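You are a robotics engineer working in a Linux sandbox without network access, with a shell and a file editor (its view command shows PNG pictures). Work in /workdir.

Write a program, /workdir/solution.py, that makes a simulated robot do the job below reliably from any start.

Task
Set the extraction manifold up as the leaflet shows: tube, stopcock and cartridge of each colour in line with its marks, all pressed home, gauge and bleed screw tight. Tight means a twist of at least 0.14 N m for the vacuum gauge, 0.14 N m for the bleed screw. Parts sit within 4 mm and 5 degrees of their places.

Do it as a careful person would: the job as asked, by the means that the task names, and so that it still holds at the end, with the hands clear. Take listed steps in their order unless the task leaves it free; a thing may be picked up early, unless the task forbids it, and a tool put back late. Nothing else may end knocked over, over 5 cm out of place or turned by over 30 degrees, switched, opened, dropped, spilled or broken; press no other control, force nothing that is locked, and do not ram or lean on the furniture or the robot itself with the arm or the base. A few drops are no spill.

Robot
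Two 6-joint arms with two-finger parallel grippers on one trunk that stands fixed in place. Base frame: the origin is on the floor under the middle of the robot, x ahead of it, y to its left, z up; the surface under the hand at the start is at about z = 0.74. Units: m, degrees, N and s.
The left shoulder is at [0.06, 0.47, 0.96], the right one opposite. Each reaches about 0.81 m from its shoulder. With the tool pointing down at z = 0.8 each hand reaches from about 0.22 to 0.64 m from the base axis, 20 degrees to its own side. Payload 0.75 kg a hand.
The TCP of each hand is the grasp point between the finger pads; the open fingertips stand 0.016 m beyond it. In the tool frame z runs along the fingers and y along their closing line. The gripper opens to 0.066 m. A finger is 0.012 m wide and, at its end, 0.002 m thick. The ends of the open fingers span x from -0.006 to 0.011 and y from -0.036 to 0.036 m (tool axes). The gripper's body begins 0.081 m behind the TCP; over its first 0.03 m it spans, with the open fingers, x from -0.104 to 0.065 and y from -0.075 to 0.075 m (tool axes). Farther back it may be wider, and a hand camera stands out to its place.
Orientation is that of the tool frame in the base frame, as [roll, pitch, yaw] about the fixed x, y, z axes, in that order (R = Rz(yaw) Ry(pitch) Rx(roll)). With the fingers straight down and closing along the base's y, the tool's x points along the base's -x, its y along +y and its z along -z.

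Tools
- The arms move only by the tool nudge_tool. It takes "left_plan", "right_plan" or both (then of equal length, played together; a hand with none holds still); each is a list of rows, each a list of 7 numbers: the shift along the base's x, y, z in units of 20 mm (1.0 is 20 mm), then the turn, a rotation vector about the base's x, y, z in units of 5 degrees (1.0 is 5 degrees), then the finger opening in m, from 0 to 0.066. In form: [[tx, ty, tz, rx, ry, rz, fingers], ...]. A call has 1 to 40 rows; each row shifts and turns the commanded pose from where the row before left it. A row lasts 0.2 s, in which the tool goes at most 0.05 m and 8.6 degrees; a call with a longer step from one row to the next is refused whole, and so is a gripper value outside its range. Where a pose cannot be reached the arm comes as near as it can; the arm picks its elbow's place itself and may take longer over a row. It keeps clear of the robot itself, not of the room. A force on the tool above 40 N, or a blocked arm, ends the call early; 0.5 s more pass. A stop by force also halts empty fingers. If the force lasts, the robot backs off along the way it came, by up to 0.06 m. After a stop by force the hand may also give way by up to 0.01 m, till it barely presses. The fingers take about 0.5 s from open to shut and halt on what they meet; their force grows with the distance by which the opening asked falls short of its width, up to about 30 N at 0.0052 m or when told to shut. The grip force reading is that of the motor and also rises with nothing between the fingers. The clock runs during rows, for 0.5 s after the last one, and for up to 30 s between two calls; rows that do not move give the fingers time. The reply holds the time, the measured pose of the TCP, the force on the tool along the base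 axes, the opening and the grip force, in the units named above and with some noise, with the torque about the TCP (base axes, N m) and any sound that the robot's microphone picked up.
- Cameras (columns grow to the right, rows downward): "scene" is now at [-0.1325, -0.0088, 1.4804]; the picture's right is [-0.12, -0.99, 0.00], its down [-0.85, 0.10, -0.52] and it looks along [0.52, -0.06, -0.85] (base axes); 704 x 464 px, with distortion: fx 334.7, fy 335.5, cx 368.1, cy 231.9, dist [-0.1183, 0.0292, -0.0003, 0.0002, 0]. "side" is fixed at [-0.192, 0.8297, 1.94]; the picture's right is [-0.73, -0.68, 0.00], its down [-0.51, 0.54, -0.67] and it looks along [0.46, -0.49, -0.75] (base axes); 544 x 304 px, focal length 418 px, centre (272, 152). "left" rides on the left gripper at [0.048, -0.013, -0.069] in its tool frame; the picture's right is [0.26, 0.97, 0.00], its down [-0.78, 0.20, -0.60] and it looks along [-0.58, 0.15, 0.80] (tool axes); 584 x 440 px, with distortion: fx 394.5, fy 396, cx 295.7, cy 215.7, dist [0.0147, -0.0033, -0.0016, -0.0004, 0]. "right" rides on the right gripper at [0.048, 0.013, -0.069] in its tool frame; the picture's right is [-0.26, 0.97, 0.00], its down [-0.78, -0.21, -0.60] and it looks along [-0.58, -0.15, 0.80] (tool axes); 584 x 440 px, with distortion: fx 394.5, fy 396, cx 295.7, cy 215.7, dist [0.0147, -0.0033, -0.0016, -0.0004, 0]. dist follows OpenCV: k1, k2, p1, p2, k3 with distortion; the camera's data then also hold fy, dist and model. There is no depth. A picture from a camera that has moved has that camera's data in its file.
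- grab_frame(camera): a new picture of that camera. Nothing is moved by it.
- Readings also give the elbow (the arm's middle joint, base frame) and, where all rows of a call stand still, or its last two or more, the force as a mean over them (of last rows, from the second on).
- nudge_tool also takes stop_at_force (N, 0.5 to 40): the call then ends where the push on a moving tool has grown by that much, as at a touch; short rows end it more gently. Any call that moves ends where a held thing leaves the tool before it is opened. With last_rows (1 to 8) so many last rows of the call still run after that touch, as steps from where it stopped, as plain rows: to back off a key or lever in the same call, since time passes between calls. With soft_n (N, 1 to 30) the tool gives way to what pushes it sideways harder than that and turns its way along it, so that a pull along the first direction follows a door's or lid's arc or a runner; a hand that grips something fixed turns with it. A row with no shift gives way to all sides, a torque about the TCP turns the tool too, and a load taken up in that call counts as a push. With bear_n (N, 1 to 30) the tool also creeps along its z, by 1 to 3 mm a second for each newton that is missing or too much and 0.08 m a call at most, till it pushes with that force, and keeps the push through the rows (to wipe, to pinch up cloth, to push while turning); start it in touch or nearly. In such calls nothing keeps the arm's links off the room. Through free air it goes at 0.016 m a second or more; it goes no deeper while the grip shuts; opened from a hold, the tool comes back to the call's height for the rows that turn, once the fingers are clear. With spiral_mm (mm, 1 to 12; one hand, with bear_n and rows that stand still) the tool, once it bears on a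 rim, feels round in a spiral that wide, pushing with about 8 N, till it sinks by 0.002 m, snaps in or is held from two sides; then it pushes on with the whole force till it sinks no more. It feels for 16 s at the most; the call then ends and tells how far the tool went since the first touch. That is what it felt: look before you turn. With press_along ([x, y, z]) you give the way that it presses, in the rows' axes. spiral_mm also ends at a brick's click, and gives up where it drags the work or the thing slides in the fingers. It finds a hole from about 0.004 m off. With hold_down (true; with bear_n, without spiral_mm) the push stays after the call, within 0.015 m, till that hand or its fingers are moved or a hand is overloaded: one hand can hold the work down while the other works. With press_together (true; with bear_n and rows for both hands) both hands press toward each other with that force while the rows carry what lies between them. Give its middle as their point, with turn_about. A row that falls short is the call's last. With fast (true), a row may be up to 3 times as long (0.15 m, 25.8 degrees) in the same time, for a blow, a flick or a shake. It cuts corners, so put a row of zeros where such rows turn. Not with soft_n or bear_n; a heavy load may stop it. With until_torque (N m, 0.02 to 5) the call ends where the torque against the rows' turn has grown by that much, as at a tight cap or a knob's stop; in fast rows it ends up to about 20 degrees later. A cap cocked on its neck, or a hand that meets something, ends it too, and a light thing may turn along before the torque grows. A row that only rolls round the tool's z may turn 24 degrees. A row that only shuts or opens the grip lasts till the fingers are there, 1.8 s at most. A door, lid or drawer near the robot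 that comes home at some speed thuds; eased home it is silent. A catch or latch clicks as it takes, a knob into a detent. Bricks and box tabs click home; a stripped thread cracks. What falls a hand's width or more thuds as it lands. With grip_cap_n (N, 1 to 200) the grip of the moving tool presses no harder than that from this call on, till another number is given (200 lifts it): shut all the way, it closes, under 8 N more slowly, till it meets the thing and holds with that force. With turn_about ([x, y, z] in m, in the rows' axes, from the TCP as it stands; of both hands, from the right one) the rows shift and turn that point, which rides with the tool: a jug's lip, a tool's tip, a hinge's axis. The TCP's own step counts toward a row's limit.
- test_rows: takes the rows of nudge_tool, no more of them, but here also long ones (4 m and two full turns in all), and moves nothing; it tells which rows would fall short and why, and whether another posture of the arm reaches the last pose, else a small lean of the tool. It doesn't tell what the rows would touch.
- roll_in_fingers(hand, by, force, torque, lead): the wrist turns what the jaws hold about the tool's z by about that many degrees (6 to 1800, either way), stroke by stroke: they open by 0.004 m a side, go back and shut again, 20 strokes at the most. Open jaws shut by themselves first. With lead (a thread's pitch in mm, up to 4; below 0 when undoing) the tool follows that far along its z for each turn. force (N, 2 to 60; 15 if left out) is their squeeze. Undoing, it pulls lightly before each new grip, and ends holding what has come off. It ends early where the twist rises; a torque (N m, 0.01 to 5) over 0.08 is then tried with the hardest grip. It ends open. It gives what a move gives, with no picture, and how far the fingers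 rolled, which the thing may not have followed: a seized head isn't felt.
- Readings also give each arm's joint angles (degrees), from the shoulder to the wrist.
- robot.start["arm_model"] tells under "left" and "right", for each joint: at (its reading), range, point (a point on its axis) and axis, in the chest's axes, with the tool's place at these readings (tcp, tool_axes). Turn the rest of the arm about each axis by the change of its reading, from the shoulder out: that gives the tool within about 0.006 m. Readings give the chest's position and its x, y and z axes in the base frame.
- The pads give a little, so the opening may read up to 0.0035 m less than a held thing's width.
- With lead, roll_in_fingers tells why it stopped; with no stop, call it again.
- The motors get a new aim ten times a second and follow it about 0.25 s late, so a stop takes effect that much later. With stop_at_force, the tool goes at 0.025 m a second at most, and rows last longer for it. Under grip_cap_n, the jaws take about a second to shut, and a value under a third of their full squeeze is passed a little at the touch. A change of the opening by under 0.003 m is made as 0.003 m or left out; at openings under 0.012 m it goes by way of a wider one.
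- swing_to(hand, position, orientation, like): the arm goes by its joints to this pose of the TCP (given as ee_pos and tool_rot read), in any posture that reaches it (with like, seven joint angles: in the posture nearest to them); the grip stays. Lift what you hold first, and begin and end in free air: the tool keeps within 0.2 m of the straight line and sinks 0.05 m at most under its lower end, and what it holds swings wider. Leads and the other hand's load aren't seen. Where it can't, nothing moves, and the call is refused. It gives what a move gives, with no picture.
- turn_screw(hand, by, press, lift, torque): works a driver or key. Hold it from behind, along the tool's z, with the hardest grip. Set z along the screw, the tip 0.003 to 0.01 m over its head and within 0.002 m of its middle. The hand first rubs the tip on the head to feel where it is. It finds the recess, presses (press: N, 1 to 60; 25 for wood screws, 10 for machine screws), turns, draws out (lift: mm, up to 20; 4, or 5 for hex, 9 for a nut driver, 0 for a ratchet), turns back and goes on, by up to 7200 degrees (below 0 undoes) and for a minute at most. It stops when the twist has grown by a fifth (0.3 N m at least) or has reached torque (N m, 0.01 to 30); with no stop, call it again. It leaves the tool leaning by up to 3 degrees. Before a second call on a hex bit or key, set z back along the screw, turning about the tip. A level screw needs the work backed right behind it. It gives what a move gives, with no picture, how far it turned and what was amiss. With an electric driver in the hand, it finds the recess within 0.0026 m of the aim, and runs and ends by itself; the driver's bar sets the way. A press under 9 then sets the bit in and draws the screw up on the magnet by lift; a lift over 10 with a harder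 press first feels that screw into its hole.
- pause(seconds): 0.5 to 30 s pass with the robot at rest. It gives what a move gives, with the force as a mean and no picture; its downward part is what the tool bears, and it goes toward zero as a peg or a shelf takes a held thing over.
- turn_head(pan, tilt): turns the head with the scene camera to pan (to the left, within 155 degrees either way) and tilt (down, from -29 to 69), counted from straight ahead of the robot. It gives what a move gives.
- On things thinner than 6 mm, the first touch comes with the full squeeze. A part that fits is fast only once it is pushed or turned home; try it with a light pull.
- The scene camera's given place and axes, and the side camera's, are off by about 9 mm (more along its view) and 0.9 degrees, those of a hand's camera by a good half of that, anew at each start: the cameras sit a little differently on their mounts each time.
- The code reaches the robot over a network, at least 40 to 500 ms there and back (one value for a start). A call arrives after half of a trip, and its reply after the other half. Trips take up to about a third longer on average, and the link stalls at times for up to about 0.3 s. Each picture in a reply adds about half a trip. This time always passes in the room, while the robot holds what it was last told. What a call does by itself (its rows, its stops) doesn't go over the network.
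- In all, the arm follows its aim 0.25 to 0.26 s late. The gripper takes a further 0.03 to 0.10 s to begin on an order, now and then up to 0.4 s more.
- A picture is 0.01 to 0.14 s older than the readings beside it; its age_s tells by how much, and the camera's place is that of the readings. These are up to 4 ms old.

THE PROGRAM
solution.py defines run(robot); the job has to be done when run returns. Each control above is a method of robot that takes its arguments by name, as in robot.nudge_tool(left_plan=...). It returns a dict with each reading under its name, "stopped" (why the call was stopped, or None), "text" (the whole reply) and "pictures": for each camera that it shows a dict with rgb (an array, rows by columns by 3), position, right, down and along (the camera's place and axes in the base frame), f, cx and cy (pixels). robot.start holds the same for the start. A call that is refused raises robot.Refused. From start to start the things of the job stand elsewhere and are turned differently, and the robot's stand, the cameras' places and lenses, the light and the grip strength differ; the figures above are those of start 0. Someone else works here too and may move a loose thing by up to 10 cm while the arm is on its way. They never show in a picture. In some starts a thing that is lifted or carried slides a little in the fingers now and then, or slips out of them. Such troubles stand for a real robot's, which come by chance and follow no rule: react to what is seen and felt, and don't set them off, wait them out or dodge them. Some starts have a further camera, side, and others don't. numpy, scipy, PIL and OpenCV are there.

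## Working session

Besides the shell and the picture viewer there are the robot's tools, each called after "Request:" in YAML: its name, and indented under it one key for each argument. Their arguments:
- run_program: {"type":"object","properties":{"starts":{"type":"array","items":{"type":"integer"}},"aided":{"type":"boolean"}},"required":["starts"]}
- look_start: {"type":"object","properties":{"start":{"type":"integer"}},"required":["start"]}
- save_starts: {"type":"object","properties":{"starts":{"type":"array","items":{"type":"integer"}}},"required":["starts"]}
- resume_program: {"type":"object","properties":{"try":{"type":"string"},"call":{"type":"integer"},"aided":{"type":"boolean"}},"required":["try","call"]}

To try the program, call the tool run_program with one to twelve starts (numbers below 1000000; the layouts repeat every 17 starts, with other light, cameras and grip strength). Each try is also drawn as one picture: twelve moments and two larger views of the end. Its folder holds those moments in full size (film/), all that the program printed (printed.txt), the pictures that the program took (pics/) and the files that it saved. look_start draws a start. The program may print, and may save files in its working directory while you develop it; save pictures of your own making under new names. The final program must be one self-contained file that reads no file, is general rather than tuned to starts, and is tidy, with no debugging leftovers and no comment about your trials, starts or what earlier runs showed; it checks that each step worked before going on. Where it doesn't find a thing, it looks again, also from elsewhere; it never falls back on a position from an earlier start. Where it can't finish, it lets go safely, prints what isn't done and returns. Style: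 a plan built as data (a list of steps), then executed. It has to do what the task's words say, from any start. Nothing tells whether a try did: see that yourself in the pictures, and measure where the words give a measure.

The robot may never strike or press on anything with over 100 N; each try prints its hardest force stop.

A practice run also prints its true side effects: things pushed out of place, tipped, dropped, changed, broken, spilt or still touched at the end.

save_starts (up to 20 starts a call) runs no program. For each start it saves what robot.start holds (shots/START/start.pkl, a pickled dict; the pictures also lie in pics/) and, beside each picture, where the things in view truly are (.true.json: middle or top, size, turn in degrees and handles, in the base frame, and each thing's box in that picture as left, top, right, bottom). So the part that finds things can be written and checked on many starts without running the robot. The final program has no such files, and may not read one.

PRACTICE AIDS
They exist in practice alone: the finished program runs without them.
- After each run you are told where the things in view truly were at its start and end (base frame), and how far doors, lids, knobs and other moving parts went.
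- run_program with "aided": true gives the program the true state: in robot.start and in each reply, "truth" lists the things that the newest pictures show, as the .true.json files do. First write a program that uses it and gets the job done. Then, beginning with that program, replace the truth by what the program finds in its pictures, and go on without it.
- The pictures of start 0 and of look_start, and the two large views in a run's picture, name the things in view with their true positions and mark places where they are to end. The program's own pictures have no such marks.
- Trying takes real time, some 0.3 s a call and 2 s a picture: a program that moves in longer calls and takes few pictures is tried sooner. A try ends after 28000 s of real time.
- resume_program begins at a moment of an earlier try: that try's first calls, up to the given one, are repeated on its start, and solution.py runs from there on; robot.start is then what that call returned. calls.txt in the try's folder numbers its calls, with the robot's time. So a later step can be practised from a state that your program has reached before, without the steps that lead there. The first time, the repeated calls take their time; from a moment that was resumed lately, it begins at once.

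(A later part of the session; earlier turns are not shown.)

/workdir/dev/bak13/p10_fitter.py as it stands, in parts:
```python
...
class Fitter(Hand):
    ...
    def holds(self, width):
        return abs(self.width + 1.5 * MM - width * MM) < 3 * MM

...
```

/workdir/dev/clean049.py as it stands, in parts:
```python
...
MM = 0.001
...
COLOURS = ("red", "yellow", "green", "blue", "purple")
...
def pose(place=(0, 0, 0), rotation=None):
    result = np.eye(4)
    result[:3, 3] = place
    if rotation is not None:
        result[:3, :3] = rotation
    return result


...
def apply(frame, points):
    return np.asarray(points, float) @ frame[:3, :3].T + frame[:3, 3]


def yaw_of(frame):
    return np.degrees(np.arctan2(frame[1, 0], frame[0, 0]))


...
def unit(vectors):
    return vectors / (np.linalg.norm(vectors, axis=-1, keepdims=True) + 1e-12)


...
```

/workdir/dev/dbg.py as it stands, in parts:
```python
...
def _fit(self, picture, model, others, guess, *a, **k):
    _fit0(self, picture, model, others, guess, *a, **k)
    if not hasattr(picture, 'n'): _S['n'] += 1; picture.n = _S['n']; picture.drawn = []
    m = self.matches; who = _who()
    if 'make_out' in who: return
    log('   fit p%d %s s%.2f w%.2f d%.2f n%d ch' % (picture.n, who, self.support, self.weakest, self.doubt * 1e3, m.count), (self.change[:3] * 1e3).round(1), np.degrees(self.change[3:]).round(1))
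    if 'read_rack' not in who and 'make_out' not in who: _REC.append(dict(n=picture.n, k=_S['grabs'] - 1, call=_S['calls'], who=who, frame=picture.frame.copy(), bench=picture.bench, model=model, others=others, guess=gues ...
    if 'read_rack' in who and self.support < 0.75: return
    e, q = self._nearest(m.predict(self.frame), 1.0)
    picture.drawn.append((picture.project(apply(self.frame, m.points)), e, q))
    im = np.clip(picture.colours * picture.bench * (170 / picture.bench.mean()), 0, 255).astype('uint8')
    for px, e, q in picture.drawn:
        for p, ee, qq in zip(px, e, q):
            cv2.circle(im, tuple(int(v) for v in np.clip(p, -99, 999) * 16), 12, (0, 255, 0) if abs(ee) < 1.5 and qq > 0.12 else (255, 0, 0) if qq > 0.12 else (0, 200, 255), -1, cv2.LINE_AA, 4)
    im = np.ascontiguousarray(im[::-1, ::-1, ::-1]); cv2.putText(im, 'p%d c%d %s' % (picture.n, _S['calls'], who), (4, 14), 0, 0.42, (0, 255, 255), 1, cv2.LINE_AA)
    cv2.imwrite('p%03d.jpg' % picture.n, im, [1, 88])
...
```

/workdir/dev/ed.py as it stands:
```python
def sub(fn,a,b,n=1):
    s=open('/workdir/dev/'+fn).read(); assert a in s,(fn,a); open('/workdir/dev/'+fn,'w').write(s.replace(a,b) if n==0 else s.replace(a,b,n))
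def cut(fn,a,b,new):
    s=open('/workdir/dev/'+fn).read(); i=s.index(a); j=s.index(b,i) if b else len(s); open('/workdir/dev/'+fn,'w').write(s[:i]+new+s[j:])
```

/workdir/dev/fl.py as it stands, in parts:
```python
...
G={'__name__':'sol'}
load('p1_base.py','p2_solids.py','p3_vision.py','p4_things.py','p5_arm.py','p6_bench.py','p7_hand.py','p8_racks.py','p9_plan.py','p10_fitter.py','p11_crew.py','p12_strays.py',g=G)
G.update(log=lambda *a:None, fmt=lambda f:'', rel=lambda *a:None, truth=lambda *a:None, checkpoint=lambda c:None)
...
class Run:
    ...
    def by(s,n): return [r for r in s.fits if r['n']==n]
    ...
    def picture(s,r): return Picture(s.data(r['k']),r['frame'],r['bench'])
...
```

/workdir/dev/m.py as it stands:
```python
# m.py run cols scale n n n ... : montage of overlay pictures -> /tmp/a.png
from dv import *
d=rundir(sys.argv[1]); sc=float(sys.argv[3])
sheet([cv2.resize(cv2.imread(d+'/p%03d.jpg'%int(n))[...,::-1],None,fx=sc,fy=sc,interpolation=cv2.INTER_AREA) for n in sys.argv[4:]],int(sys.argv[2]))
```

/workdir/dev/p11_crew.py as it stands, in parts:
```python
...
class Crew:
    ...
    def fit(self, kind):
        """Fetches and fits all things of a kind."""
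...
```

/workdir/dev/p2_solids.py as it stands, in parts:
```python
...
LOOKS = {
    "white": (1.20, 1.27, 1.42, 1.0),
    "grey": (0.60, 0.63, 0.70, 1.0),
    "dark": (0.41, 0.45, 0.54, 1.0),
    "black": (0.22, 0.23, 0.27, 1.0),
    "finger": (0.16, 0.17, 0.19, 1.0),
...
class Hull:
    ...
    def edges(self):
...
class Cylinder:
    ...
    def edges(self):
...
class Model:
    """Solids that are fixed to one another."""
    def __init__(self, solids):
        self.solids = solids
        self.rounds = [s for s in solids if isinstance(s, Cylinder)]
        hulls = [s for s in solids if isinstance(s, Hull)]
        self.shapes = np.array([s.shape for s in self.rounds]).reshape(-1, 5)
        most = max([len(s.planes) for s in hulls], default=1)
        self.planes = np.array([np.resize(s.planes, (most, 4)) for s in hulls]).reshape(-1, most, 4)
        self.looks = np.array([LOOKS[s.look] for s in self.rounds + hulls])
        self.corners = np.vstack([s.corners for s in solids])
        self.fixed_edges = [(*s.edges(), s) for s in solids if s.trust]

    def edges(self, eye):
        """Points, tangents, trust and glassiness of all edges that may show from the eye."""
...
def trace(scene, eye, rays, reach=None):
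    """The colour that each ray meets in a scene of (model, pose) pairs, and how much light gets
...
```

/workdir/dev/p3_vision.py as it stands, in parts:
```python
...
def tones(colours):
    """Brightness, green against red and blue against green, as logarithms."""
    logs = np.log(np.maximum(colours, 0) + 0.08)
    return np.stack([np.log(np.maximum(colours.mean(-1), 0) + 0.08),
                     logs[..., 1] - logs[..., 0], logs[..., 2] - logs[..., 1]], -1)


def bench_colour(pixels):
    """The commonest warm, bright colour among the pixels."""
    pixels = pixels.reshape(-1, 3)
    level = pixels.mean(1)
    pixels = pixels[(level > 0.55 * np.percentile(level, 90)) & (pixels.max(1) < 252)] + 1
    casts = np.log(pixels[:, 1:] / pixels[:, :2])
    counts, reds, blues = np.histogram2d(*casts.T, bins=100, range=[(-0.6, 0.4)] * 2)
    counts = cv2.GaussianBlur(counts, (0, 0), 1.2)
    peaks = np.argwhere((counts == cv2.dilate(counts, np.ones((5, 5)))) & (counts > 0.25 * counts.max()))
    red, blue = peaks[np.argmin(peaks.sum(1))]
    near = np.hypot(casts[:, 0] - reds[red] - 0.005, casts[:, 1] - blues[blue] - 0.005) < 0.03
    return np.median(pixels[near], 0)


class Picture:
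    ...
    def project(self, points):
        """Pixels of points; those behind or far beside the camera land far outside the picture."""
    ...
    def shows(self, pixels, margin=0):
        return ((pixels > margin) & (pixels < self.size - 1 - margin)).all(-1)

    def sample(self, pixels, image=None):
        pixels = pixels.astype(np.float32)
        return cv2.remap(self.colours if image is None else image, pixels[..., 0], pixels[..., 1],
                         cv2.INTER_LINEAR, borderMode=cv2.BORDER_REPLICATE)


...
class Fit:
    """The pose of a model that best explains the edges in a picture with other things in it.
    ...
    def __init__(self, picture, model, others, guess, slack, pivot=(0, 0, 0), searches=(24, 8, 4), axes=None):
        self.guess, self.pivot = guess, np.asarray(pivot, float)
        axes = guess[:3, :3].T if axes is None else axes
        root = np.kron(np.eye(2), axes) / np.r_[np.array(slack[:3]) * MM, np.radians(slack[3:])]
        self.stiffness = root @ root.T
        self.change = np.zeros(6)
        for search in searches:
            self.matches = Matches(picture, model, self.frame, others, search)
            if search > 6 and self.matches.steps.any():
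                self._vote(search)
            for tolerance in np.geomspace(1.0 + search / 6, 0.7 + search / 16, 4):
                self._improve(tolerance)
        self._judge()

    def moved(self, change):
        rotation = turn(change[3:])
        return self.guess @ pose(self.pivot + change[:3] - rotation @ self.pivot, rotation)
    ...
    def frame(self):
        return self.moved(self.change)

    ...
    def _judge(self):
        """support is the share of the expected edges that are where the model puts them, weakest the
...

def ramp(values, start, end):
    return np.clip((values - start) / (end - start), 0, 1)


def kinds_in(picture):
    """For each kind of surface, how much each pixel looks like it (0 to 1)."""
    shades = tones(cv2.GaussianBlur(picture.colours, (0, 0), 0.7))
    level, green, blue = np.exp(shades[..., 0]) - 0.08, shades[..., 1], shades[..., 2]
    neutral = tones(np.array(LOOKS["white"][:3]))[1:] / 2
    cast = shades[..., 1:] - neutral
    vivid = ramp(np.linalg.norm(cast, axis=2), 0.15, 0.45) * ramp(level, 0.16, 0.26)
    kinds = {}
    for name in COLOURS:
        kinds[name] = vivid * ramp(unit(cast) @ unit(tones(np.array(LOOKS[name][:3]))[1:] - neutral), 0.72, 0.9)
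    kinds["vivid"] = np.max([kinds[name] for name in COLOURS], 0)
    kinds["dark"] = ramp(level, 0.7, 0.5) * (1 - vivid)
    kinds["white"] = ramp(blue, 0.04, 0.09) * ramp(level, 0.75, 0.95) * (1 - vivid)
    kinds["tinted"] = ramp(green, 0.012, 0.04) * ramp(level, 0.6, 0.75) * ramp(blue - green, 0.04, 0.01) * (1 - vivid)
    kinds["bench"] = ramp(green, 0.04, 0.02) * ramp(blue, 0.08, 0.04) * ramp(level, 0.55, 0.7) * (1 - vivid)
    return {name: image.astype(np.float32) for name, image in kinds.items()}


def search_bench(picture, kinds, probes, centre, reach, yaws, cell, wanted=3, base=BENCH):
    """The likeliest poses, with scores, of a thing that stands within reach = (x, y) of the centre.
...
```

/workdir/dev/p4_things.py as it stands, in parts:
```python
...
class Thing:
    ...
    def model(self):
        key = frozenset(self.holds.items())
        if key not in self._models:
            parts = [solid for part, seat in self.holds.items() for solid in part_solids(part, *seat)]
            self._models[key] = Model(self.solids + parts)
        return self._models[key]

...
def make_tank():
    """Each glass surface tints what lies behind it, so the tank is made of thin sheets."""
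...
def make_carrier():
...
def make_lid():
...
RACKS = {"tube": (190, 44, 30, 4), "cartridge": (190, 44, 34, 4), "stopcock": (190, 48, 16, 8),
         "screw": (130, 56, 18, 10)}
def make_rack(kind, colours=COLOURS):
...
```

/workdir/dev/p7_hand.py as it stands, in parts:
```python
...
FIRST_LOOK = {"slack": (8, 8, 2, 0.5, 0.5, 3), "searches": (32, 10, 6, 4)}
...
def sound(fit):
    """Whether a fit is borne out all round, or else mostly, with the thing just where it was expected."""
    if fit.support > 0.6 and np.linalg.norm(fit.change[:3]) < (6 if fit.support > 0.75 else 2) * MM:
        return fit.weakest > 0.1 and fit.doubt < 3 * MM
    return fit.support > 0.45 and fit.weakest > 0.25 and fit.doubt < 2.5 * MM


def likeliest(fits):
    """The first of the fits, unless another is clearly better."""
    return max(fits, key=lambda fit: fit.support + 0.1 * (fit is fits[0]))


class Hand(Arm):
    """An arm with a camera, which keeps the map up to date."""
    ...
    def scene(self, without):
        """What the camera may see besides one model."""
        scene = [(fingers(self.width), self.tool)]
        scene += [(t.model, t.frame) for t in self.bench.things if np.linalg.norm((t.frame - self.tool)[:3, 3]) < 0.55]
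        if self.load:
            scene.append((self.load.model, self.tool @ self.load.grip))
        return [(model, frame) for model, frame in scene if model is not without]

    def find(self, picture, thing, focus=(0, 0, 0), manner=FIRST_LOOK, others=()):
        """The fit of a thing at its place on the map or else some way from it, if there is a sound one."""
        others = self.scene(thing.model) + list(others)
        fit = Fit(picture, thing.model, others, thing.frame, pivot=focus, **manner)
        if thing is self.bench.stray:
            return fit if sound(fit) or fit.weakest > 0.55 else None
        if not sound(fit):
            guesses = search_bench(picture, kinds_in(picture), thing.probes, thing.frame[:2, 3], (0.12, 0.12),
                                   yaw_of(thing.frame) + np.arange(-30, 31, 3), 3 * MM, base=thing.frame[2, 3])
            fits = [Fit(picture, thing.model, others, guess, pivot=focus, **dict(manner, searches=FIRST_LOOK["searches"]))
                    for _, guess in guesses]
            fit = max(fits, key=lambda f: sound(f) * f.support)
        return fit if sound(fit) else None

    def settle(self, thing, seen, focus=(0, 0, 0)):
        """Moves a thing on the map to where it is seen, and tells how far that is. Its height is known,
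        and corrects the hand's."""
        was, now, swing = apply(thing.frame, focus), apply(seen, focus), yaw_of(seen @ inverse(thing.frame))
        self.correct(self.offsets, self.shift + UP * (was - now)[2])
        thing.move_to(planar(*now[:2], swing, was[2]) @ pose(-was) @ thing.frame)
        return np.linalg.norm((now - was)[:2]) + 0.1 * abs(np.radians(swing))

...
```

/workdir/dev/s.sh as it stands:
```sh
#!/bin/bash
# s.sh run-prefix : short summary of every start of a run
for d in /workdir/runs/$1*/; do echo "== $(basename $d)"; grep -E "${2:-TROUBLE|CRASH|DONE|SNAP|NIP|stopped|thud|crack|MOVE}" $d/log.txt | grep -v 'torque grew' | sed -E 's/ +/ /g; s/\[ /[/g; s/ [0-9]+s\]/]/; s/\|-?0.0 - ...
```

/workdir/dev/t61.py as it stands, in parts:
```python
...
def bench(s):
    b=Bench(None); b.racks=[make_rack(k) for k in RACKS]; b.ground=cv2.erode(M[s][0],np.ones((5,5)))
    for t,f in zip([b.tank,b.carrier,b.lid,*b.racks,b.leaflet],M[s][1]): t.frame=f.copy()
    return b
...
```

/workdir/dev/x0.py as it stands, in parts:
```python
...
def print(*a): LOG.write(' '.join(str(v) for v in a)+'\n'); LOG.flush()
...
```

```bash
cd /workdir/dev; mkdir -p bak14; cp p*.py dbg.py drun.py bak14/; cat ed.py; cat > /tmp/e.py <<'E'
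from ed import *
sub('p2_solids.py','''        self.fixed_edges = [(*s.edges(), s) for s in solids if s.trust]
''','''        self.fixed_edges = [(*s.edges(), s) for s in solids if s.trust]
        self.marks = np.array([s.corners.mean(0) for s in solids if s.look in COLOURS and s.trust]).reshape(-1, 3)
''')
sub('p3_vision.py','''def bench_colour(pixels):''','''def hues(shades):
    """How far tones lie toward each of the five colours, as cosines, and how far they are from grey."""
    casts, pure = [t[..., 1:] - tones(np.array(LOOKS["white"][:3]))[1:] / 2
                   for t in (shades, tones(np.array([LOOKS[name][:3] for name in COLOURS])))]
    return unit(casts) @ unit(pure).T, np.linalg.norm(casts, axis=-1)


def bench_colour(pixels):''')
sub('p3_vision.py','''        self._judge()

''','''        self._judge()
        self.miscoloured = self._miscoloured(picture, model, others)

''')
sub('p3_vision.py','''

def ramp(values, start, end):''','''
    def _miscoloured(self, picture, model, others):
        """Whether more of the model's marks show another colour than their own. The edges of a row of
        marks also fit a whole step along the row."""
        marks = apply(self.frame, model.marks)
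        marks = marks[picture.shows(picture.project(marks), 5)]
        if not len(marks):
            return False
        (seen, vivid), (due, in_sight) = [hues(tones(colours)) for colours in (
            picture.sample(picture.project(marks)[None], cv2.blur(picture.colours, (3, 3)))[0],
            trace([(model, self.frame)] + others, picture.eye, unit(marks - picture.eye)))]
        same = (seen.argmax(1) == due.argmax(1))[(vivid > 0.25) & (in_sight > 0.3)]
        return (~same).sum() > same.sum()


def ramp(values, start, end):''')
sub('p3_vision.py','''    neutral = tones(np.array(LOOKS["white"][:3]))[1:] / 2
    cast = shades[..., 1:] - neutral
    vivid = ramp(np.linalg.norm(cast, axis=2), 0.15, 0.45) * ramp(level, 0.16, 0.26)
    kinds = {}
    for name in COLOURS:
        kinds[name] = vivid * ramp(unit(cast) @ unit(tones(np.array(LOOKS[name][:3]))[1:] - neutral), 0.72, 0.9)
''','''    toward, cast = hues(shades)
    vivid = ramp(cast, 0.15, 0.45) * ramp(level, 0.16, 0.26)
    kinds = {name: vivid * ramp(toward[..., index], 0.72, 0.9) for index, name in enumerate(COLOURS)}
''')
E
PYTHONPATH=. python /tmp/e.py; cat > t90.py <<'E'
# colour check on stored fits
from fl import *
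import glob,os,collections
tot=collections.Counter()
for d in sorted(sum([glob.glob('/workdir/runs/%s*/'%r) for r in sys.argv[1:]],[])):
    n=os.path.basename(d[:-1])
    if not os.path.exists(d+'fits.pkl'): continue
    L=Run(n); pic=None; k=None; bad=[]
    for r in L.fits:
        if r['n']<0 or 'calibrate' in r['who'] or 'regard' in r['who'] and len(r['model'].solids)<10 or 'stance' in r['who']: continue
        m=Model(r['model'].solids)
        if not len(m.marks): continue
        if k!=r['k']: pic=L.picture(r); k=r['k']
        pic.frame=r['frame']
        f=Fit.__new__(Fit); f.guess=r['result']; f.pivot=np.zeros(3); f.change=np.zeros(6)
        x=f._miscoloured(pic,m,r['others']); tot['n']+=1
        if x: bad.append('p%d:%s'%(r['n'],r['who'].split('<')[0])); tot['bad']+=1
        elif tot['n']%7==0:
            for s in (-1,1):
                f.guess=r['result']@pose((s*0.035,0,0)); tot['alias']+=1; tot['caught']+=bool(f._miscoloured(pic,m,r['others']))
    print(n,len(L.fits),' '.join(dict.fromkeys(bad))[:600],flush=True)
print(tot)
E
time python t90.py 052_start7 052_start82
```

```text
def sub(fn,a,b,n=1):
    s=open('/workdir/dev/'+fn).read(); assert a in s,(fn,a); open('/workdir/dev/'+fn,'w').write(s.replace(a,b) if n==0 else s.replace(a,b,n))
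def cut(fn,a,b,new):
    s=open('/workdir/dev/'+fn).read(); i=s.index(a); j=s.index(b,i) if b else len(s); open('/workdir/dev/'+fn,'w').write(s[:i]+new+s[j:])
052_start73 646 
052_start74 558 
052_start75 211 
052_start77 35 p3:find
052_start78 257 p11:find p98:find p99:glance p100:glance p101:regard_load p102:regard_load p105:watch p106:watch p107:watch p108:watch p110:regard_load p113:watch p114:watch p118:regard_load p121:watch p122:watch p124:watch p126:regard_load p129:watch p130:watch p131:watch p132:watch p134:regard_load p137:watch p138:watch p142:regard_load p146:watch p150:regard_load p153:watch p154:watch p156:watch p158:regard_load p161:watch p162:watch p164:watch p166:regard_load p169:watch p170:watch p174:regard_load p177:watch p178:watch p179:watch p180:watch p182:regard_load p185:watch p186:watch p187:watch p190:regard_lo
052_start79 572 
052_start82 673 
Counter({'n': 1160, 'alias': 314, 'caught': 194, 'bad': 65})
real	0m19.734s
user	0m18.852s
sys	0m0.382s
```

```bash
cd /workdir/dev; time python t90.py 052_start8 052_start68 047 046 051 2>&1 | cut -c1-260; grep -n 'fit p11 ' /workdir/runs/052_start78*/log.txt | cut -c1-150;  grep -n 'fit p3 ' /workdir/runs/052_start77*/log.txt | cut -c1-150
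```

```text
046_start41 230 p39:surplus p40:surplus p80:glance p85:surplus p116:glance p145:find p173:glance p177:glance
047_start70 393 
047_start71 401 p3:find
047_start72 452 p226:find
047_start73 463 p169:find
047_start74 471 p280:find p283:find p289:find
047_start76 163 
047_start78 477 
047_start80 433 
051_start76 34 
052_start68 277 
052_start82 673 
052_start83 75 p65:find
052_start84 554 
052_start86 490 p19:find
052_start87 518 p3:find
Counter({'n': 3139, 'alias': 890, 'caught': 555, 'bad': 17})
69:[23 74s]    fit p11 find<seek<find_things s0.77 w0.36 d2.03 n368 ch [-21.1  23.    7.1] [ 1.8 -3.3  5.9]
13:[6 18s]    fit p3 find<seek<find_things s0.62 w0.17 d0.83 n531 ch [ 9.  -4.2  5.7] [ 1.3 -0.3 -1.7]
14:[6 18s]    fit p3 find<seek<find_things s0.62 w0.17 d0.83 n530 ch [-2.7 -4.6  5.7] [ 1.3 -0.3  1.3]
15:[6 18s]    fit p3 find<seek<find_things s0.37 w0.05 d2.89 n549 ch [ 1.1 -5.1  3. ] [ 1.9 -1.   3.4]
16:[6 18s]    fit p3 find<seek<find_things s0.43 w0.07 d2.32 n523 ch [-1.  -2.2  3.2] [ 1.9 -0.3  1.3]
real	0m54.753s
user	0m49.602s
sys	0m1.193s
```

```bash
cd /workdir/dev; for x in 046_start41:80 046_start41:116 046_start41:145 046_start41:173 047_start72:226 047_start73:169 047_start74:280 052_start86:19 052_start87:3 047_start71:3; do echo $x; grep "fit p${x#*:} " /workdir/runs/${x%:*}*/log.txt | cut -c1-130 | head -5; done; python m.py 046_start41 2 0.7 80 116 173 177
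```

```text
046_start41:80
[210 510s]    fit p80 glance<check_part<insert<deliver s0.80 w0.48 d0.53 n231 ch [-0.6 -0.  -0.5] [ 0.   0.  -0.2]
[210 510s]    fit p80 check_part<insert<deliver<fit s0.88 w0.88 d1.26 n75 ch [-0.2  0.3  0.8] [-0.5  0.5 -0. ]
046_start41:116
[302 708s]    fit p116 glance<check_part<insert<deliver s0.74 w0.51 d0.51 n282 ch [-0.3  0.1 -0.1] [0. 0. 0.]
[302 708s]    fit p116 check_part<insert<deliver<fit s0.82 w0.82 d1.49 n68 ch [ 0.2 -0.2  1. ] [-0.1  0.4  0. ]
046_start41:145
[375 850s]    fit p145 find<look<approach<fetch s0.97 w0.97 d0.76 n177 ch [-0.   0.1 -0.2] [-0.1 -0.1  0.2]
046_start41:173
[443 1023s]    fit p173 regard_load<glance<look<line_up s0.86 w0.86 d1.40 n62 ch [-0.  0.  1.] [-0.6  0.5  0.1]
[443 1023s]    fit p173 glance<look<line_up<approach s0.90 w0.84 d0.86 n115 ch [0.  0.1 0.1] [ 0.1 -0.   0.1]
047_start72:226
[663 1333s]    fit p226 glance<look<line_up<approach s0.53 w0.20 d0.86 n267 ch [-1.  -0.7  0.1] [-0.1 -0.  -0. ]
[663 1333s]    fit p226 find<look<line_up<approach s0.52 w0.15 d1.08 n265 ch [-1.8 -1.   0.6] [-0.2 -0.   0.1]
[663 1333s]    fit p226 find<look<line_up<approach s0.51 w0.10 d1.09 n262 ch [-0.7  5.5  0.7] [-0.2  0.   0.1]
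[663 1333s]    fit p226 find<look<line_up<approach s0.40 w0.12 d1.59 n188 ch [7.3 0.6 0.5] [-0.   0.  -2.9]
[663 1333s]    fit p226 find<look<line_up<approach s0.48 w0.10 d1.14 n259 ch [21.6  3.8  0.5] [-0.1 -0.3  2.9]
047_start73:169
[499 1206s]    fit p169 find<look<approach<fetch s0.50 w0.50 d5.35 n13 ch [ 0.1  0.5 -1.1] [ 0. -0. -0.]
[499 1206s]    fit p169 find<look<approach<fetch s0.37 w0.20 d5.49 n51 ch [-0.6  4.8  0.6] [-0. -0. -0.]
[499 1206s]    fit p169 find<look<approach<fetch s0.28 w0.19 d4.32 n55 ch [-2.7  0.4  0.7] [-0.  0. -0.]
[499 1206s]    fit p169 find<look<approach<fetch s0.13 w0.13 d8.00 n29 ch [-0.9 -3.8  0. ] [ 0. -0. -0.]
047_start74:280
[803 1656s]    fit p280 find<look<approach<fetch s0.71 w0.71 d5.06 n35 ch [-2.4  0.1 -3.2] [-0. -0.  0.]
[803 1656s]    fit p280 find<look<approach<fetch s0.08 w0.02 d4.58 n67 ch [ 0.3  1.1 -0.1] [ 0. -0. -0.]
[803 1656s]    fit p280 find<look<approach<fetch s0.26 w0.15 d6.31 n50 ch [-5.8 -3.9  0.3] [0.  0.  0.1]
[803 1656s]    fit p280 find<look<approach<fetch s0.10 w0.10 d5.37 n57 ch [ 3.6  2.8 -0.1] [ 0. -0. -0.]
052_start86:19
[41 120s]    fit p19 find<look<sight<fetch s0.30 w0.09 d1.91 n347 ch [-0.1 -0.5 -0.2] [ 0.2  0.  -1.7]
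[41 120s]    fit p19 find<look<sight<fetch s0.92 w0.77 d0.78 n225 ch [-3.4 -1.5  0.3] [0.1 0.1 1.2]
[41 120s]    fit p19 find<look<sight<fetch s0.38 w0.22 d1.40 n198 ch [ 1.1 -2.1  0.1] [0.  0.1 0.8]
[41 120s]    fit p19 find<look<sight<fetch s0.27 w0.12 d1.69 n215 ch [1.2 0.5 0. ] [-0.1  0.   0.3]
052_start87:3
[6 16s]    fit p3 find<seek<find_things s0.27 w0.06 d2.83 n522 ch [ 2.  25.4 11.9] [-0.2  1.  -2.2]
[6 16s]    fit p3 find<seek<find_things s0.50 w0.12 d1.83 n529 ch [  3.4 -19.3  15.9] [ 4.  -1.9 -0.7]
[6 16s]    fit p3 find<seek<find_things s0.13 w0.04 d2.55 n509 ch [-0.8  8.6  1.2] [-0.2 -0.5  1.8]
[6 16s]    fit p3 find<seek<find_things s0.18 w0.07 d3.52 n433 ch [5.2 5.4 1.5] [-0.  -0.1  2. ]
047_start71:3
[6 16s]    fit p3 find<seek<find_things s0.22 w0.14 d1.54 n471 ch [-19.7  -3.6  -1.5] [ 0.5  0.7 -2.1]
[6 16s]    fit p3 find<seek<find_things s0.86 w0.56 d0.74 n454 ch [  0.3   8.7 -14.5] [-2.6 -2.5 -1. ]
[6 16s]    fit p3 find<seek<find_things s0.50 w0.14 d2.46 n455 ch [-3.6  2.  -4.8] [-1.2  0.4 -1.4]
[6 16s]    fit p3 find<seek<find_things s0.52 w0.06 d2.15 n446 ch [ 9.7  0.9 -8.1] [-4.4 -0.6 -2.3]
```

View /tmp/a.png

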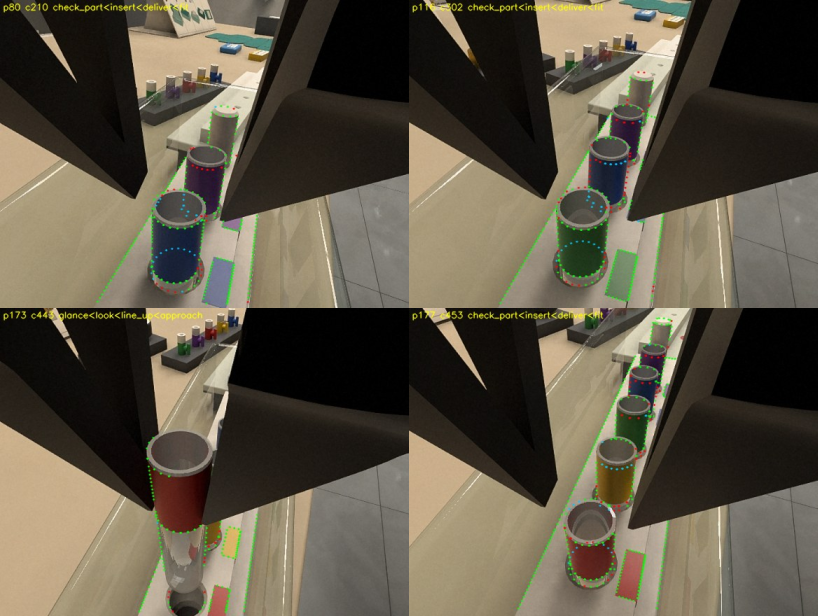

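```bash
cd /workdir/dev; cat > /tmp/e.py <<'E'
from ed import *
sub('p3_vision.py','''        self.miscoloured = self._miscoloured(picture, model, others)
''','')
cut('p3_vision.py','''
    def _miscoloured(''','''def ramp(values''','''

def miscoloured(picture, model, frame, others):
    """Whether most of a model's marks show another colour than their own."""
    marks = apply(frame, model.marks)
    marks = marks[picture.shows(picture.project(marks), 5)]
    if not len(marks):
        return False
    (seen, vivid), (due, in_sight) = [hues(tones(colours)) for colours in (
        picture.sample(picture.project(marks)[None], cv2.blur(picture.colours, (3, 3)))[0],
        trace([(model, frame)] + others, picture.eye, unit(marks - picture.eye)))]
    same = (seen.argmax(1) == due.argmax(1))[(vivid > 0.25) & (in_sight > 0.3)]
    return (~same).sum() > same.sum()


''')
cut('p7_hand.py','''    def find(self, picture''','''    def settle(''','''    def find(self, picture, thing, focus=(0, 0, 0), manner=FIRST_LOOK, others=()):
        """The fit of a thing at its place on the map or else some way from it, if there is a sound one. The
        edges of a row of marks or parts also fit one step along the row, but their colours don't."""
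        others = self.scene(thing.model) + list(others)

        def true(fit):
            return sound(fit) and (fit.support > 0.85 or not miscoloured(picture, thing.model, fit.frame, others))

        fits = [Fit(picture, thing.model, others, thing.frame, pivot=focus, **manner)]
        if thing is self.bench.stray:
            return fits[0] if sound(fits[0]) or fits[0].weakest > 0.55 else None
        if fits[0].support < 0.8 or not true(fits[0]):
            guesses = search_bench(picture, kinds_in(picture), thing.probes, thing.frame[:2, 3], (0.12, 0.12),
                                   yaw_of(thing.frame) + np.arange(-30, 31, 3), 3 * MM, base=thing.frame[2, 3])
            manner = dict(manner, searches=FIRST_LOOK["searches"])
            fits += [Fit(picture, thing.model, others, guess, pivot=focus, **manner) for _, guess in guesses]
        fits = [fit for fit in fits if true(fit)]
        return likeliest(fits) if fits else None

''')
E
PYTHONPATH=. python /tmp/e.py; cat > t91.py <<'E'
# rerun Hand.find on stored first looks; report changes against the recorded result
from fl import *
import glob,os,time
from types import SimpleNamespace as NS
def thing_for(m):
    n=len(m.solids); size=np.ptp(m.corners,axis=0)*1e3
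    for t in (make_lid(),make_carrier(),make_tank()):
        if len(t.solids)<=n and all(a.look==b.look and np.allclose(a.corners.mean(0),b.corners.mean(0),atol=2e-3) for a,b in zip(t.solids,m.solids)): return t
    for k in RACKS:
        t=make_rack(k)
        if np.allclose(t.solids[0].corners,m.solids[0].corners) if len(m.solids[0].corners)==8 else False:
            t.holds={p:s for p,s in t.holds.items() if any(abs(q.corners.mean(0)[0]*1e3-s[0])<2 for q in m.solids[1:])}; return t
for d in sorted(sum([glob.glob('/workdir/runs/%s*/'%r) for r in sys.argv[1:]],[])):
    n=os.path.basename(d[:-1]); L=Run(n); done=set(); cnt=ex=0; t0=time.time()
    for r in L.fits:
        if r['n']<0 or not r['who'].startswith('find') or r['n'] in done or (n.endswith('78') and r['n']>100): continue
        done.add(r['n']); t=thing_for(r['model'])
        if t is None: continue
        m=Model(r['model'].solids); T=NS(model=m,frame=r['guess'],probes=t.probes,name=t.name)
        pic=L.picture(r); kw=dict(r['kw']); focus=kw.pop('pivot')
        H=NS(scene=lambda w:r['others'],bench=NS(stray=None))
        f=Hand.find(H,pic,T,focus,kw); cnt+=1
        olds=[q['result'] for q in L.by(r['n']) if q['who'].startswith('find')]
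        if f is None: print(' ',n,'p%d'%r['n'],t.name,'none',len(olds)); continue
        dist=[np.linalg.norm(apply(f.frame,focus)-apply(o,focus))*1e3 for o in olds]
        if len(olds)==1 and dist[0]>1 or min(dist)>1: print(' ',n,'p%d'%r['n'],t.name,'changed',np.round(dist,1),'s%.2f w%.2f'%(f.support,f.weakest))
    print(n,cnt,'%.0fs'%(time.time()-t0),flush=True)
E
timeout 550 python t91.py 052
```

```text
052_start68 37 5s
  052_start73 p97 tank none 4
052_start73 54 6s
052_start74 57 6s
052_start75 14 2s
  052_start77 p3 carrier none 4
  052_start77 p12 lid none 4
052_start77 17 3s
  052_start78 p11 lid changed [34.2] s0.87 w0.73
  052_start78 p98 lid changed [34.2] s0.97 w0.97
052_start78 27 3s
  052_start79 p95 tank none 4
052_start79 44 5s
  052_start82 p26 tank none 4
  052_start82 p27 tank none 4
  052_start82 p94 tank none 4
  052_start82 p95 tank none 4
  052_start82 p96 tank none 4
  052_start82 p97 tank none 4
  052_start82 p98 tank none 4
  052_start82 p101 tank none 4
  052_start82 p102 tank none 4
  052_start82 p103 tank none 4
  052_start82 p104 tank none 4
  052_start82 p105 tank none 4
  052_start82 p109 tank none 4
  052_start82 p110 tank none 4
  052_start82 p111 tank none 4
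  052_start82 p112 tank none 4
  052_start82 p113 tank none 4
  052_start82 p117 tank none 4
  052_start82 p118 tank none 4
  052_start82 p119 tank none 4
  052_start82 p120 tank none 4
  052_start82 p121 tank none 4
  052_start82 p125 tank none 4
  052_start82 p126 tank none 4
  052_start82 p127 tank none 4
  052_start82 p128 tank none 4
  052_start82 p129 tank none 4
  052_start82 p133 tank none 4
052_start82 92 13s
  052_start83 p65 carrier none 4
  052_start83 p67 carrier none 4
052_start83 27 7s
  052_start84 p10 tank none 4
  052_start84 p107 tank none 4
052_start84 61 8s
052_start86 61 7s
  052_start87 p3 carrier none 4
052_start87 59 8s
```

```bash
cd /workdir/dev; W=150 ./s.sh 052_start82 'TROUBLE|=====.*(lid|carrier)|LOCATE|link|fit p(9[3-9]|1[0-3][0-9]) (find|watch)' | awk '!/find<watch/ || !s[$3]++' | head -70; python m.py 052_start82 3 0.8 94 95 96 97 98 134
```

```text
== 052_start82
[50] ===== carrier left cost 0.13 tilt 16 head -0 turns 0 0
[68] link [2.2 5.2 1.7] rel (2.7 3.9 132.8|-1.0 0.1 -0.3)
[72] link [2. 4.9 -1.8] rel (7.4 2.0 137.0|12.2 -3.3 0.5)
[76] link [2.7 5.8 -1.6] rel (0.5 -0.5 77.4|-0.1 0.6 0.0)
[226] ===== lid right cost 0.23 tilt 0 head 180 turns 0 0
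[245] fit p94 watch<watch<put_in_tank<deliver s0.92 w0.86 d1.10 n279 ch [-1.8 -1.7 -1.2] [-0.2 -0.6 0.5]
[245] fit p94 find<watch<watch<put_in_tank s0.54 w0.42 d4.36 n96 ch [-0.3 -2.8 -0.1] [-0. -0. 0.5]
[247] fit p95 watch<watch<put_in_tank<deliver s0.93 w0.48 d1.43 n309 ch [-2.8 -2.3 0.3] [0.3 -0.4 0.6]
[247] fit p95 find<watch<watch<put_in_tank s0.66 w0.58 d2.69 n98 ch [-1.6 -2.3 -0.3] [0.1 0.1 0.8]
[249] fit p96 watch<watch<put_in_tank<deliver s0.78 w0.27 d1.91 n135 ch [1.1 -1.7 -1.3] [0.5 -1.3 0.5]
[249] fit p96 find<watch<watch<put_in_tank s0.00 w0.00 d11.49 n0 ch [0. 0. 0.] [0. 0. 0.]
[251] fit p97 watch<watch<put_in_tank<deliver s0.88 w0.66 d1.53 n288 ch [-1.9 -2.4 1.6] [0.9 -0.5 0.4]
[251] fit p97 find<watch<watch<put_in_tank s0.70 w0.32 d4.32 n113 ch [-0.8 -2.1 -0.1] [-0.1 0. 0.2]
[253] fit p98 watch<watch<put_in_tank<deliver s0.84 w0.70 d1.64 n258 ch [-1. -2.1 1.3] [1.2 -0.8 0.7]
[253] fit p98 find<watch<watch<put_in_tank s0.63 w0.54 d4.27 n82 ch [-0.5 -2.1 0. ] [0.1 0. 0.5]
[253] TROUBLE Lost the tank was not found @ watch:2632<put_in_tank:2641<deliver:2615<fit:2603
[257] LOCATE carrier 0.8077215 (364.3 -27.3 746.0 -69.6)
[259] fit p99 find<seek<inspect<find_again s0.92 w0.83 d0.72 n498 ch [-1.7 -0.1 -0.3] [0.2 -0.2 0.4]
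[264] fit p101 watch<watch<put_in_tank<deliver s0.91 w0.85 d1.17 n268 ch [-1.8 -1.2 -3.9] [-0.4 -0.7 0.5]
[264] fit p101 find<watch<watch<put_in_tank s0.42 w0.37 d4.66 n85 ch [1.2 -2. 0.1] [-0. -0. 0.2]
[266] fit p102 watch<watch<put_in_tank<deliver s0.91 w0.43 d1.46 n309 ch [-2.2 -2.5 -4. ] [-0.1 -0.5 0.6]
[266] fit p102 find<watch<watch<put_in_tank s0.62 w0.58 d2.60 n106 ch [0.7 -2.2 -0.3] [0.1 0.1 0.3]
[268] fit p103 watch<watch<put_in_tank<deliver s0.82 w0.45 d1.93 n130 ch [0.9 -2. -7.3] [0.6 -1.5 0.6]
[268] fit p103 find<watch<watch<put_in_tank s0.00 w0.00 d11.49 n0 ch [0. 0. 0.] [0. 0. 0.]
[270] fit p104 watch<watch<put_in_tank<deliver s0.88 w0.72 d1.64 n286 ch [-1.5 -2.3 -5.8] [0.6 -0.7 0.1]
[270] fit p104 find<watch<watch<put_in_tank s0.61 w0.25 d4.47 n85 ch [-1.1 -2.5 -0.2] [-0.1 0. -0. ]
[272] fit p105 watch<watch<put_in_tank<deliver s0.78 w0.62 d2.12 n207 ch [-3.9 -0.7 -4.1] [1.4 -0.2 -0.1]
[272] fit p105 find<watch<watch<put_in_tank s0.54 w0.33 d4.67 n82 ch [0.6 -1.5 0.1] [0. -0. -0.]
[274] fit p106 watch<watch<put_in_tank<deliver s0.90 w0.76 d2.65 n249 ch [-3.2 -3.3 -6.1] [-0.8 -0.7 0.4]
[274] TROUBLE Lost the tank was not found @ watch:2632<put_in_tank:2641<deliver:2615<fit:2603
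[278] LOCATE carrier 0.77856964 (363.6 -28.8 746.0 -69.2)
[280] fit p107 find<seek<inspect<find_again s0.93 w0.88 d0.74 n487 ch [0.2 -0.3 -0.1] [0.2 -0.2 -0. ]
[285] fit p109 watch<watch<put_in_tank<deliver s0.90 w0.86 d1.13 n273 ch [-1.6 -0.9 -4.2] [-0.3 -0.6 0.5]
[285] fit p109 find<watch<watch<put_in_tank s0.52 w0.42 d4.51 n98 ch [1.1 -1.9 0.1] [-0. -0. 0.2]
[287] fit p110 watch<watch<put_in_tank<deliver s0.93 w0.47 d1.44 n311 ch [-1.9 -1.8 -4. ] [-0. -0.5 0.6]
[287] fit p110 find<watch<watch<put_in_tank s0.70 w0.55 d3.54 n83 ch [-0.1 -1.7 -0.1] [0.1 0. 0.5]
[289] fit p111 watch<watch<put_in_tank<deliver s0.77 w0.31 d1.90 n138 ch [1.4 -1. -7.1] [0.4 -1.7 0.5]
[289] fit p111 find<watch<watch<put_in_tank s0.00 w0.00 d11.49 n0 ch [0. 0. 0.] [0. 0. 0.]
[291] fit p112 watch<watch<put_in_tank<deliver s0.87 w0.63 d1.47 n319 ch [-0.8 -1. -5.6] [0.7 -0.6 0.1]
[291] fit p112 find<watch<watch<put_in_tank s0.71 w0.35 d4.43 n93 ch [-0.3 -1.9 -0.2] [-0.2 0. -0. ]
[293] fit p113 watch<watch<put_in_tank<deliver s0.74 w0.51 d2.34 n222 ch [-1.4 -0.8 -5.7] [1.2 -0.6 0.2]
[293] fit p113 find<watch<watch<put_in_tank s0.55 w0.44 d4.31 n79 ch [1.2 -1.4 0.1] [0. -0. -0.]
[295] fit p114 watch<watch<put_in_tank<deliver s0.86 w0.77 d2.56 n262 ch [-2.4 -2.5 -6.1] [-0.8 -0.8 0.3]
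[295] TROUBLE Lost the tank was not found @ watch:2632<put_in_tank:2641<deliver:2615<fit:2603
[299] LOCATE carrier 0.7797972 (366.4 -29.0 746.0 -69.3)
[301] fit p115 find<seek<inspect<find_again s0.92 w0.82 d0.72 n508 ch [0.1 0.1 -0.2] [0.2 -0.2 -0. ]
[306] fit p117 watch<watch<put_in_tank<deliver s0.93 w0.87 d1.04 n305 ch [-2.1 -1.9 -3.8] [-0.3 -0.7 0.5]
[306] fit p117 find<watch<watch<put_in_tank s0.45 w0.44 d4.52 n83 ch [1.3 -2. 0.1] [-0.1 -0. -0. ]
[308] fit p118 watch<watch<put_in_tank<deliver s0.92 w0.49 d1.45 n313 ch [-2.6 -2.7 -3.7] [-0.1 -0.6 0.6]
[308] fit p118 find<watch<watch<put_in_tank s0.63 w0.42 d3.52 n95 ch [0.6 -2. -0. ] [0.1 0. 0.3]
[310] fit p119 watch<watch<put_in_tank<deliver s0.81 w0.32 d1.93 n131 ch [0.4 -2.3 -6.9] [0.6 -1.5 0.6]
[310] fit p119 find<watch<watch<put_in_tank s0.00 w0.00 d11.49 n0 ch [0. 0. 0.] [0. 0. 0.]
[312] fit p120 watch<watch<put_in_tank<deliver s0.86 w0.60 d1.42 n308 ch [-2.7 -2.2 -5.3] [0.6 -0.7 0.2]
[312] fit p120 find<watch<watch<put_in_tank s0.63 w0.26 d4.39 n93 ch [-1.8 -2. -0.2] [-0.1 0. 0. ]
[314] fit p121 watch<watch<put_in_tank<deliver s0.84 w0.74 d1.96 n244 ch [-1.8 -2.6 -6.8] [0.9 -0.9 0.6]
[314] fit p121 find<watch<watch<put_in_tank s0.56 w0.39 d4.52 n79 ch [0.5 -1.7 0.1] [0.1 -0. -0.1]
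[316] fit p122 watch<watch<put_in_tank<deliver s0.87 w0.74 d2.53 n262 ch [-3.6 -3.6 -6.2] [-0.7 -0.8 0.3]
[316] TROUBLE Lost the tank was not found @ watch:2632<put_in_tank:2641<deliver:2615<fit:2603
[320] LOCATE carrier 0.7785558 (366.6 -29.1 746.0 -69.3)
[322] fit p123 find<seek<inspect<find_again s0.93 w0.86 d0.73 n501 ch [0.1 -0.1 0.3] [0.2 -0.2 0. ]
[327] fit p125 watch<watch<put_in_tank<deliver s0.93 w0.87 d1.09 n270 ch [-2.1 -2.2 -4.3] [-0.4 -0.8 0.5]
[327] fit p125 find<watch<watch<put_in_tank s0.47 w0.39 d4.25 n98 ch [0.8 -2.6 0. ] [-0. -0. 0.5]
[329] fit p126 watch<watch<put_in_tank<deliver s0.91 w0.49 d1.41 n313 ch [-2.7 -3.2 -4.5] [-0.1 -0.6 0.6]
[329] fit p126 find<watch<watch<put_in_tank s0.70 w0.66 d3.59 n95 ch [-0.4 -2.4 -0. ] [0.1 0. 0.4]
[331] fit p127 watch<watch<put_in_tank<deliver s0.81 w0.57 d1.94 n138 ch [0. -2.4 -7.9] [0.4 -1.6 0.6]
[331] fit p127 find<watch<watch<put_in_tank s0.00 w0.00 d11.49 n0 ch [0. 0. 0.] [0. 0. 0.]
[333] fit p128 watch<watch<put_in_tank<deliver s0.88 w0.57 d1.47 n300 ch [-2.6 -2.9 -6.6] [0.7 -0.7 0.3]
[333] fit p128 find<watch<watch<put_in_tank s0.70 w0.28 d4.42 n93 ch [-2.1 -2. -0.3] [-0.1 0. 0. ]
[335] fit p129 watch<watch<put_in_tank<deliver s0.81 w0.71 d2.05 n220 ch [-4.9 -1.8 -4. ] [1.6 -0.2 -0.1]
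```

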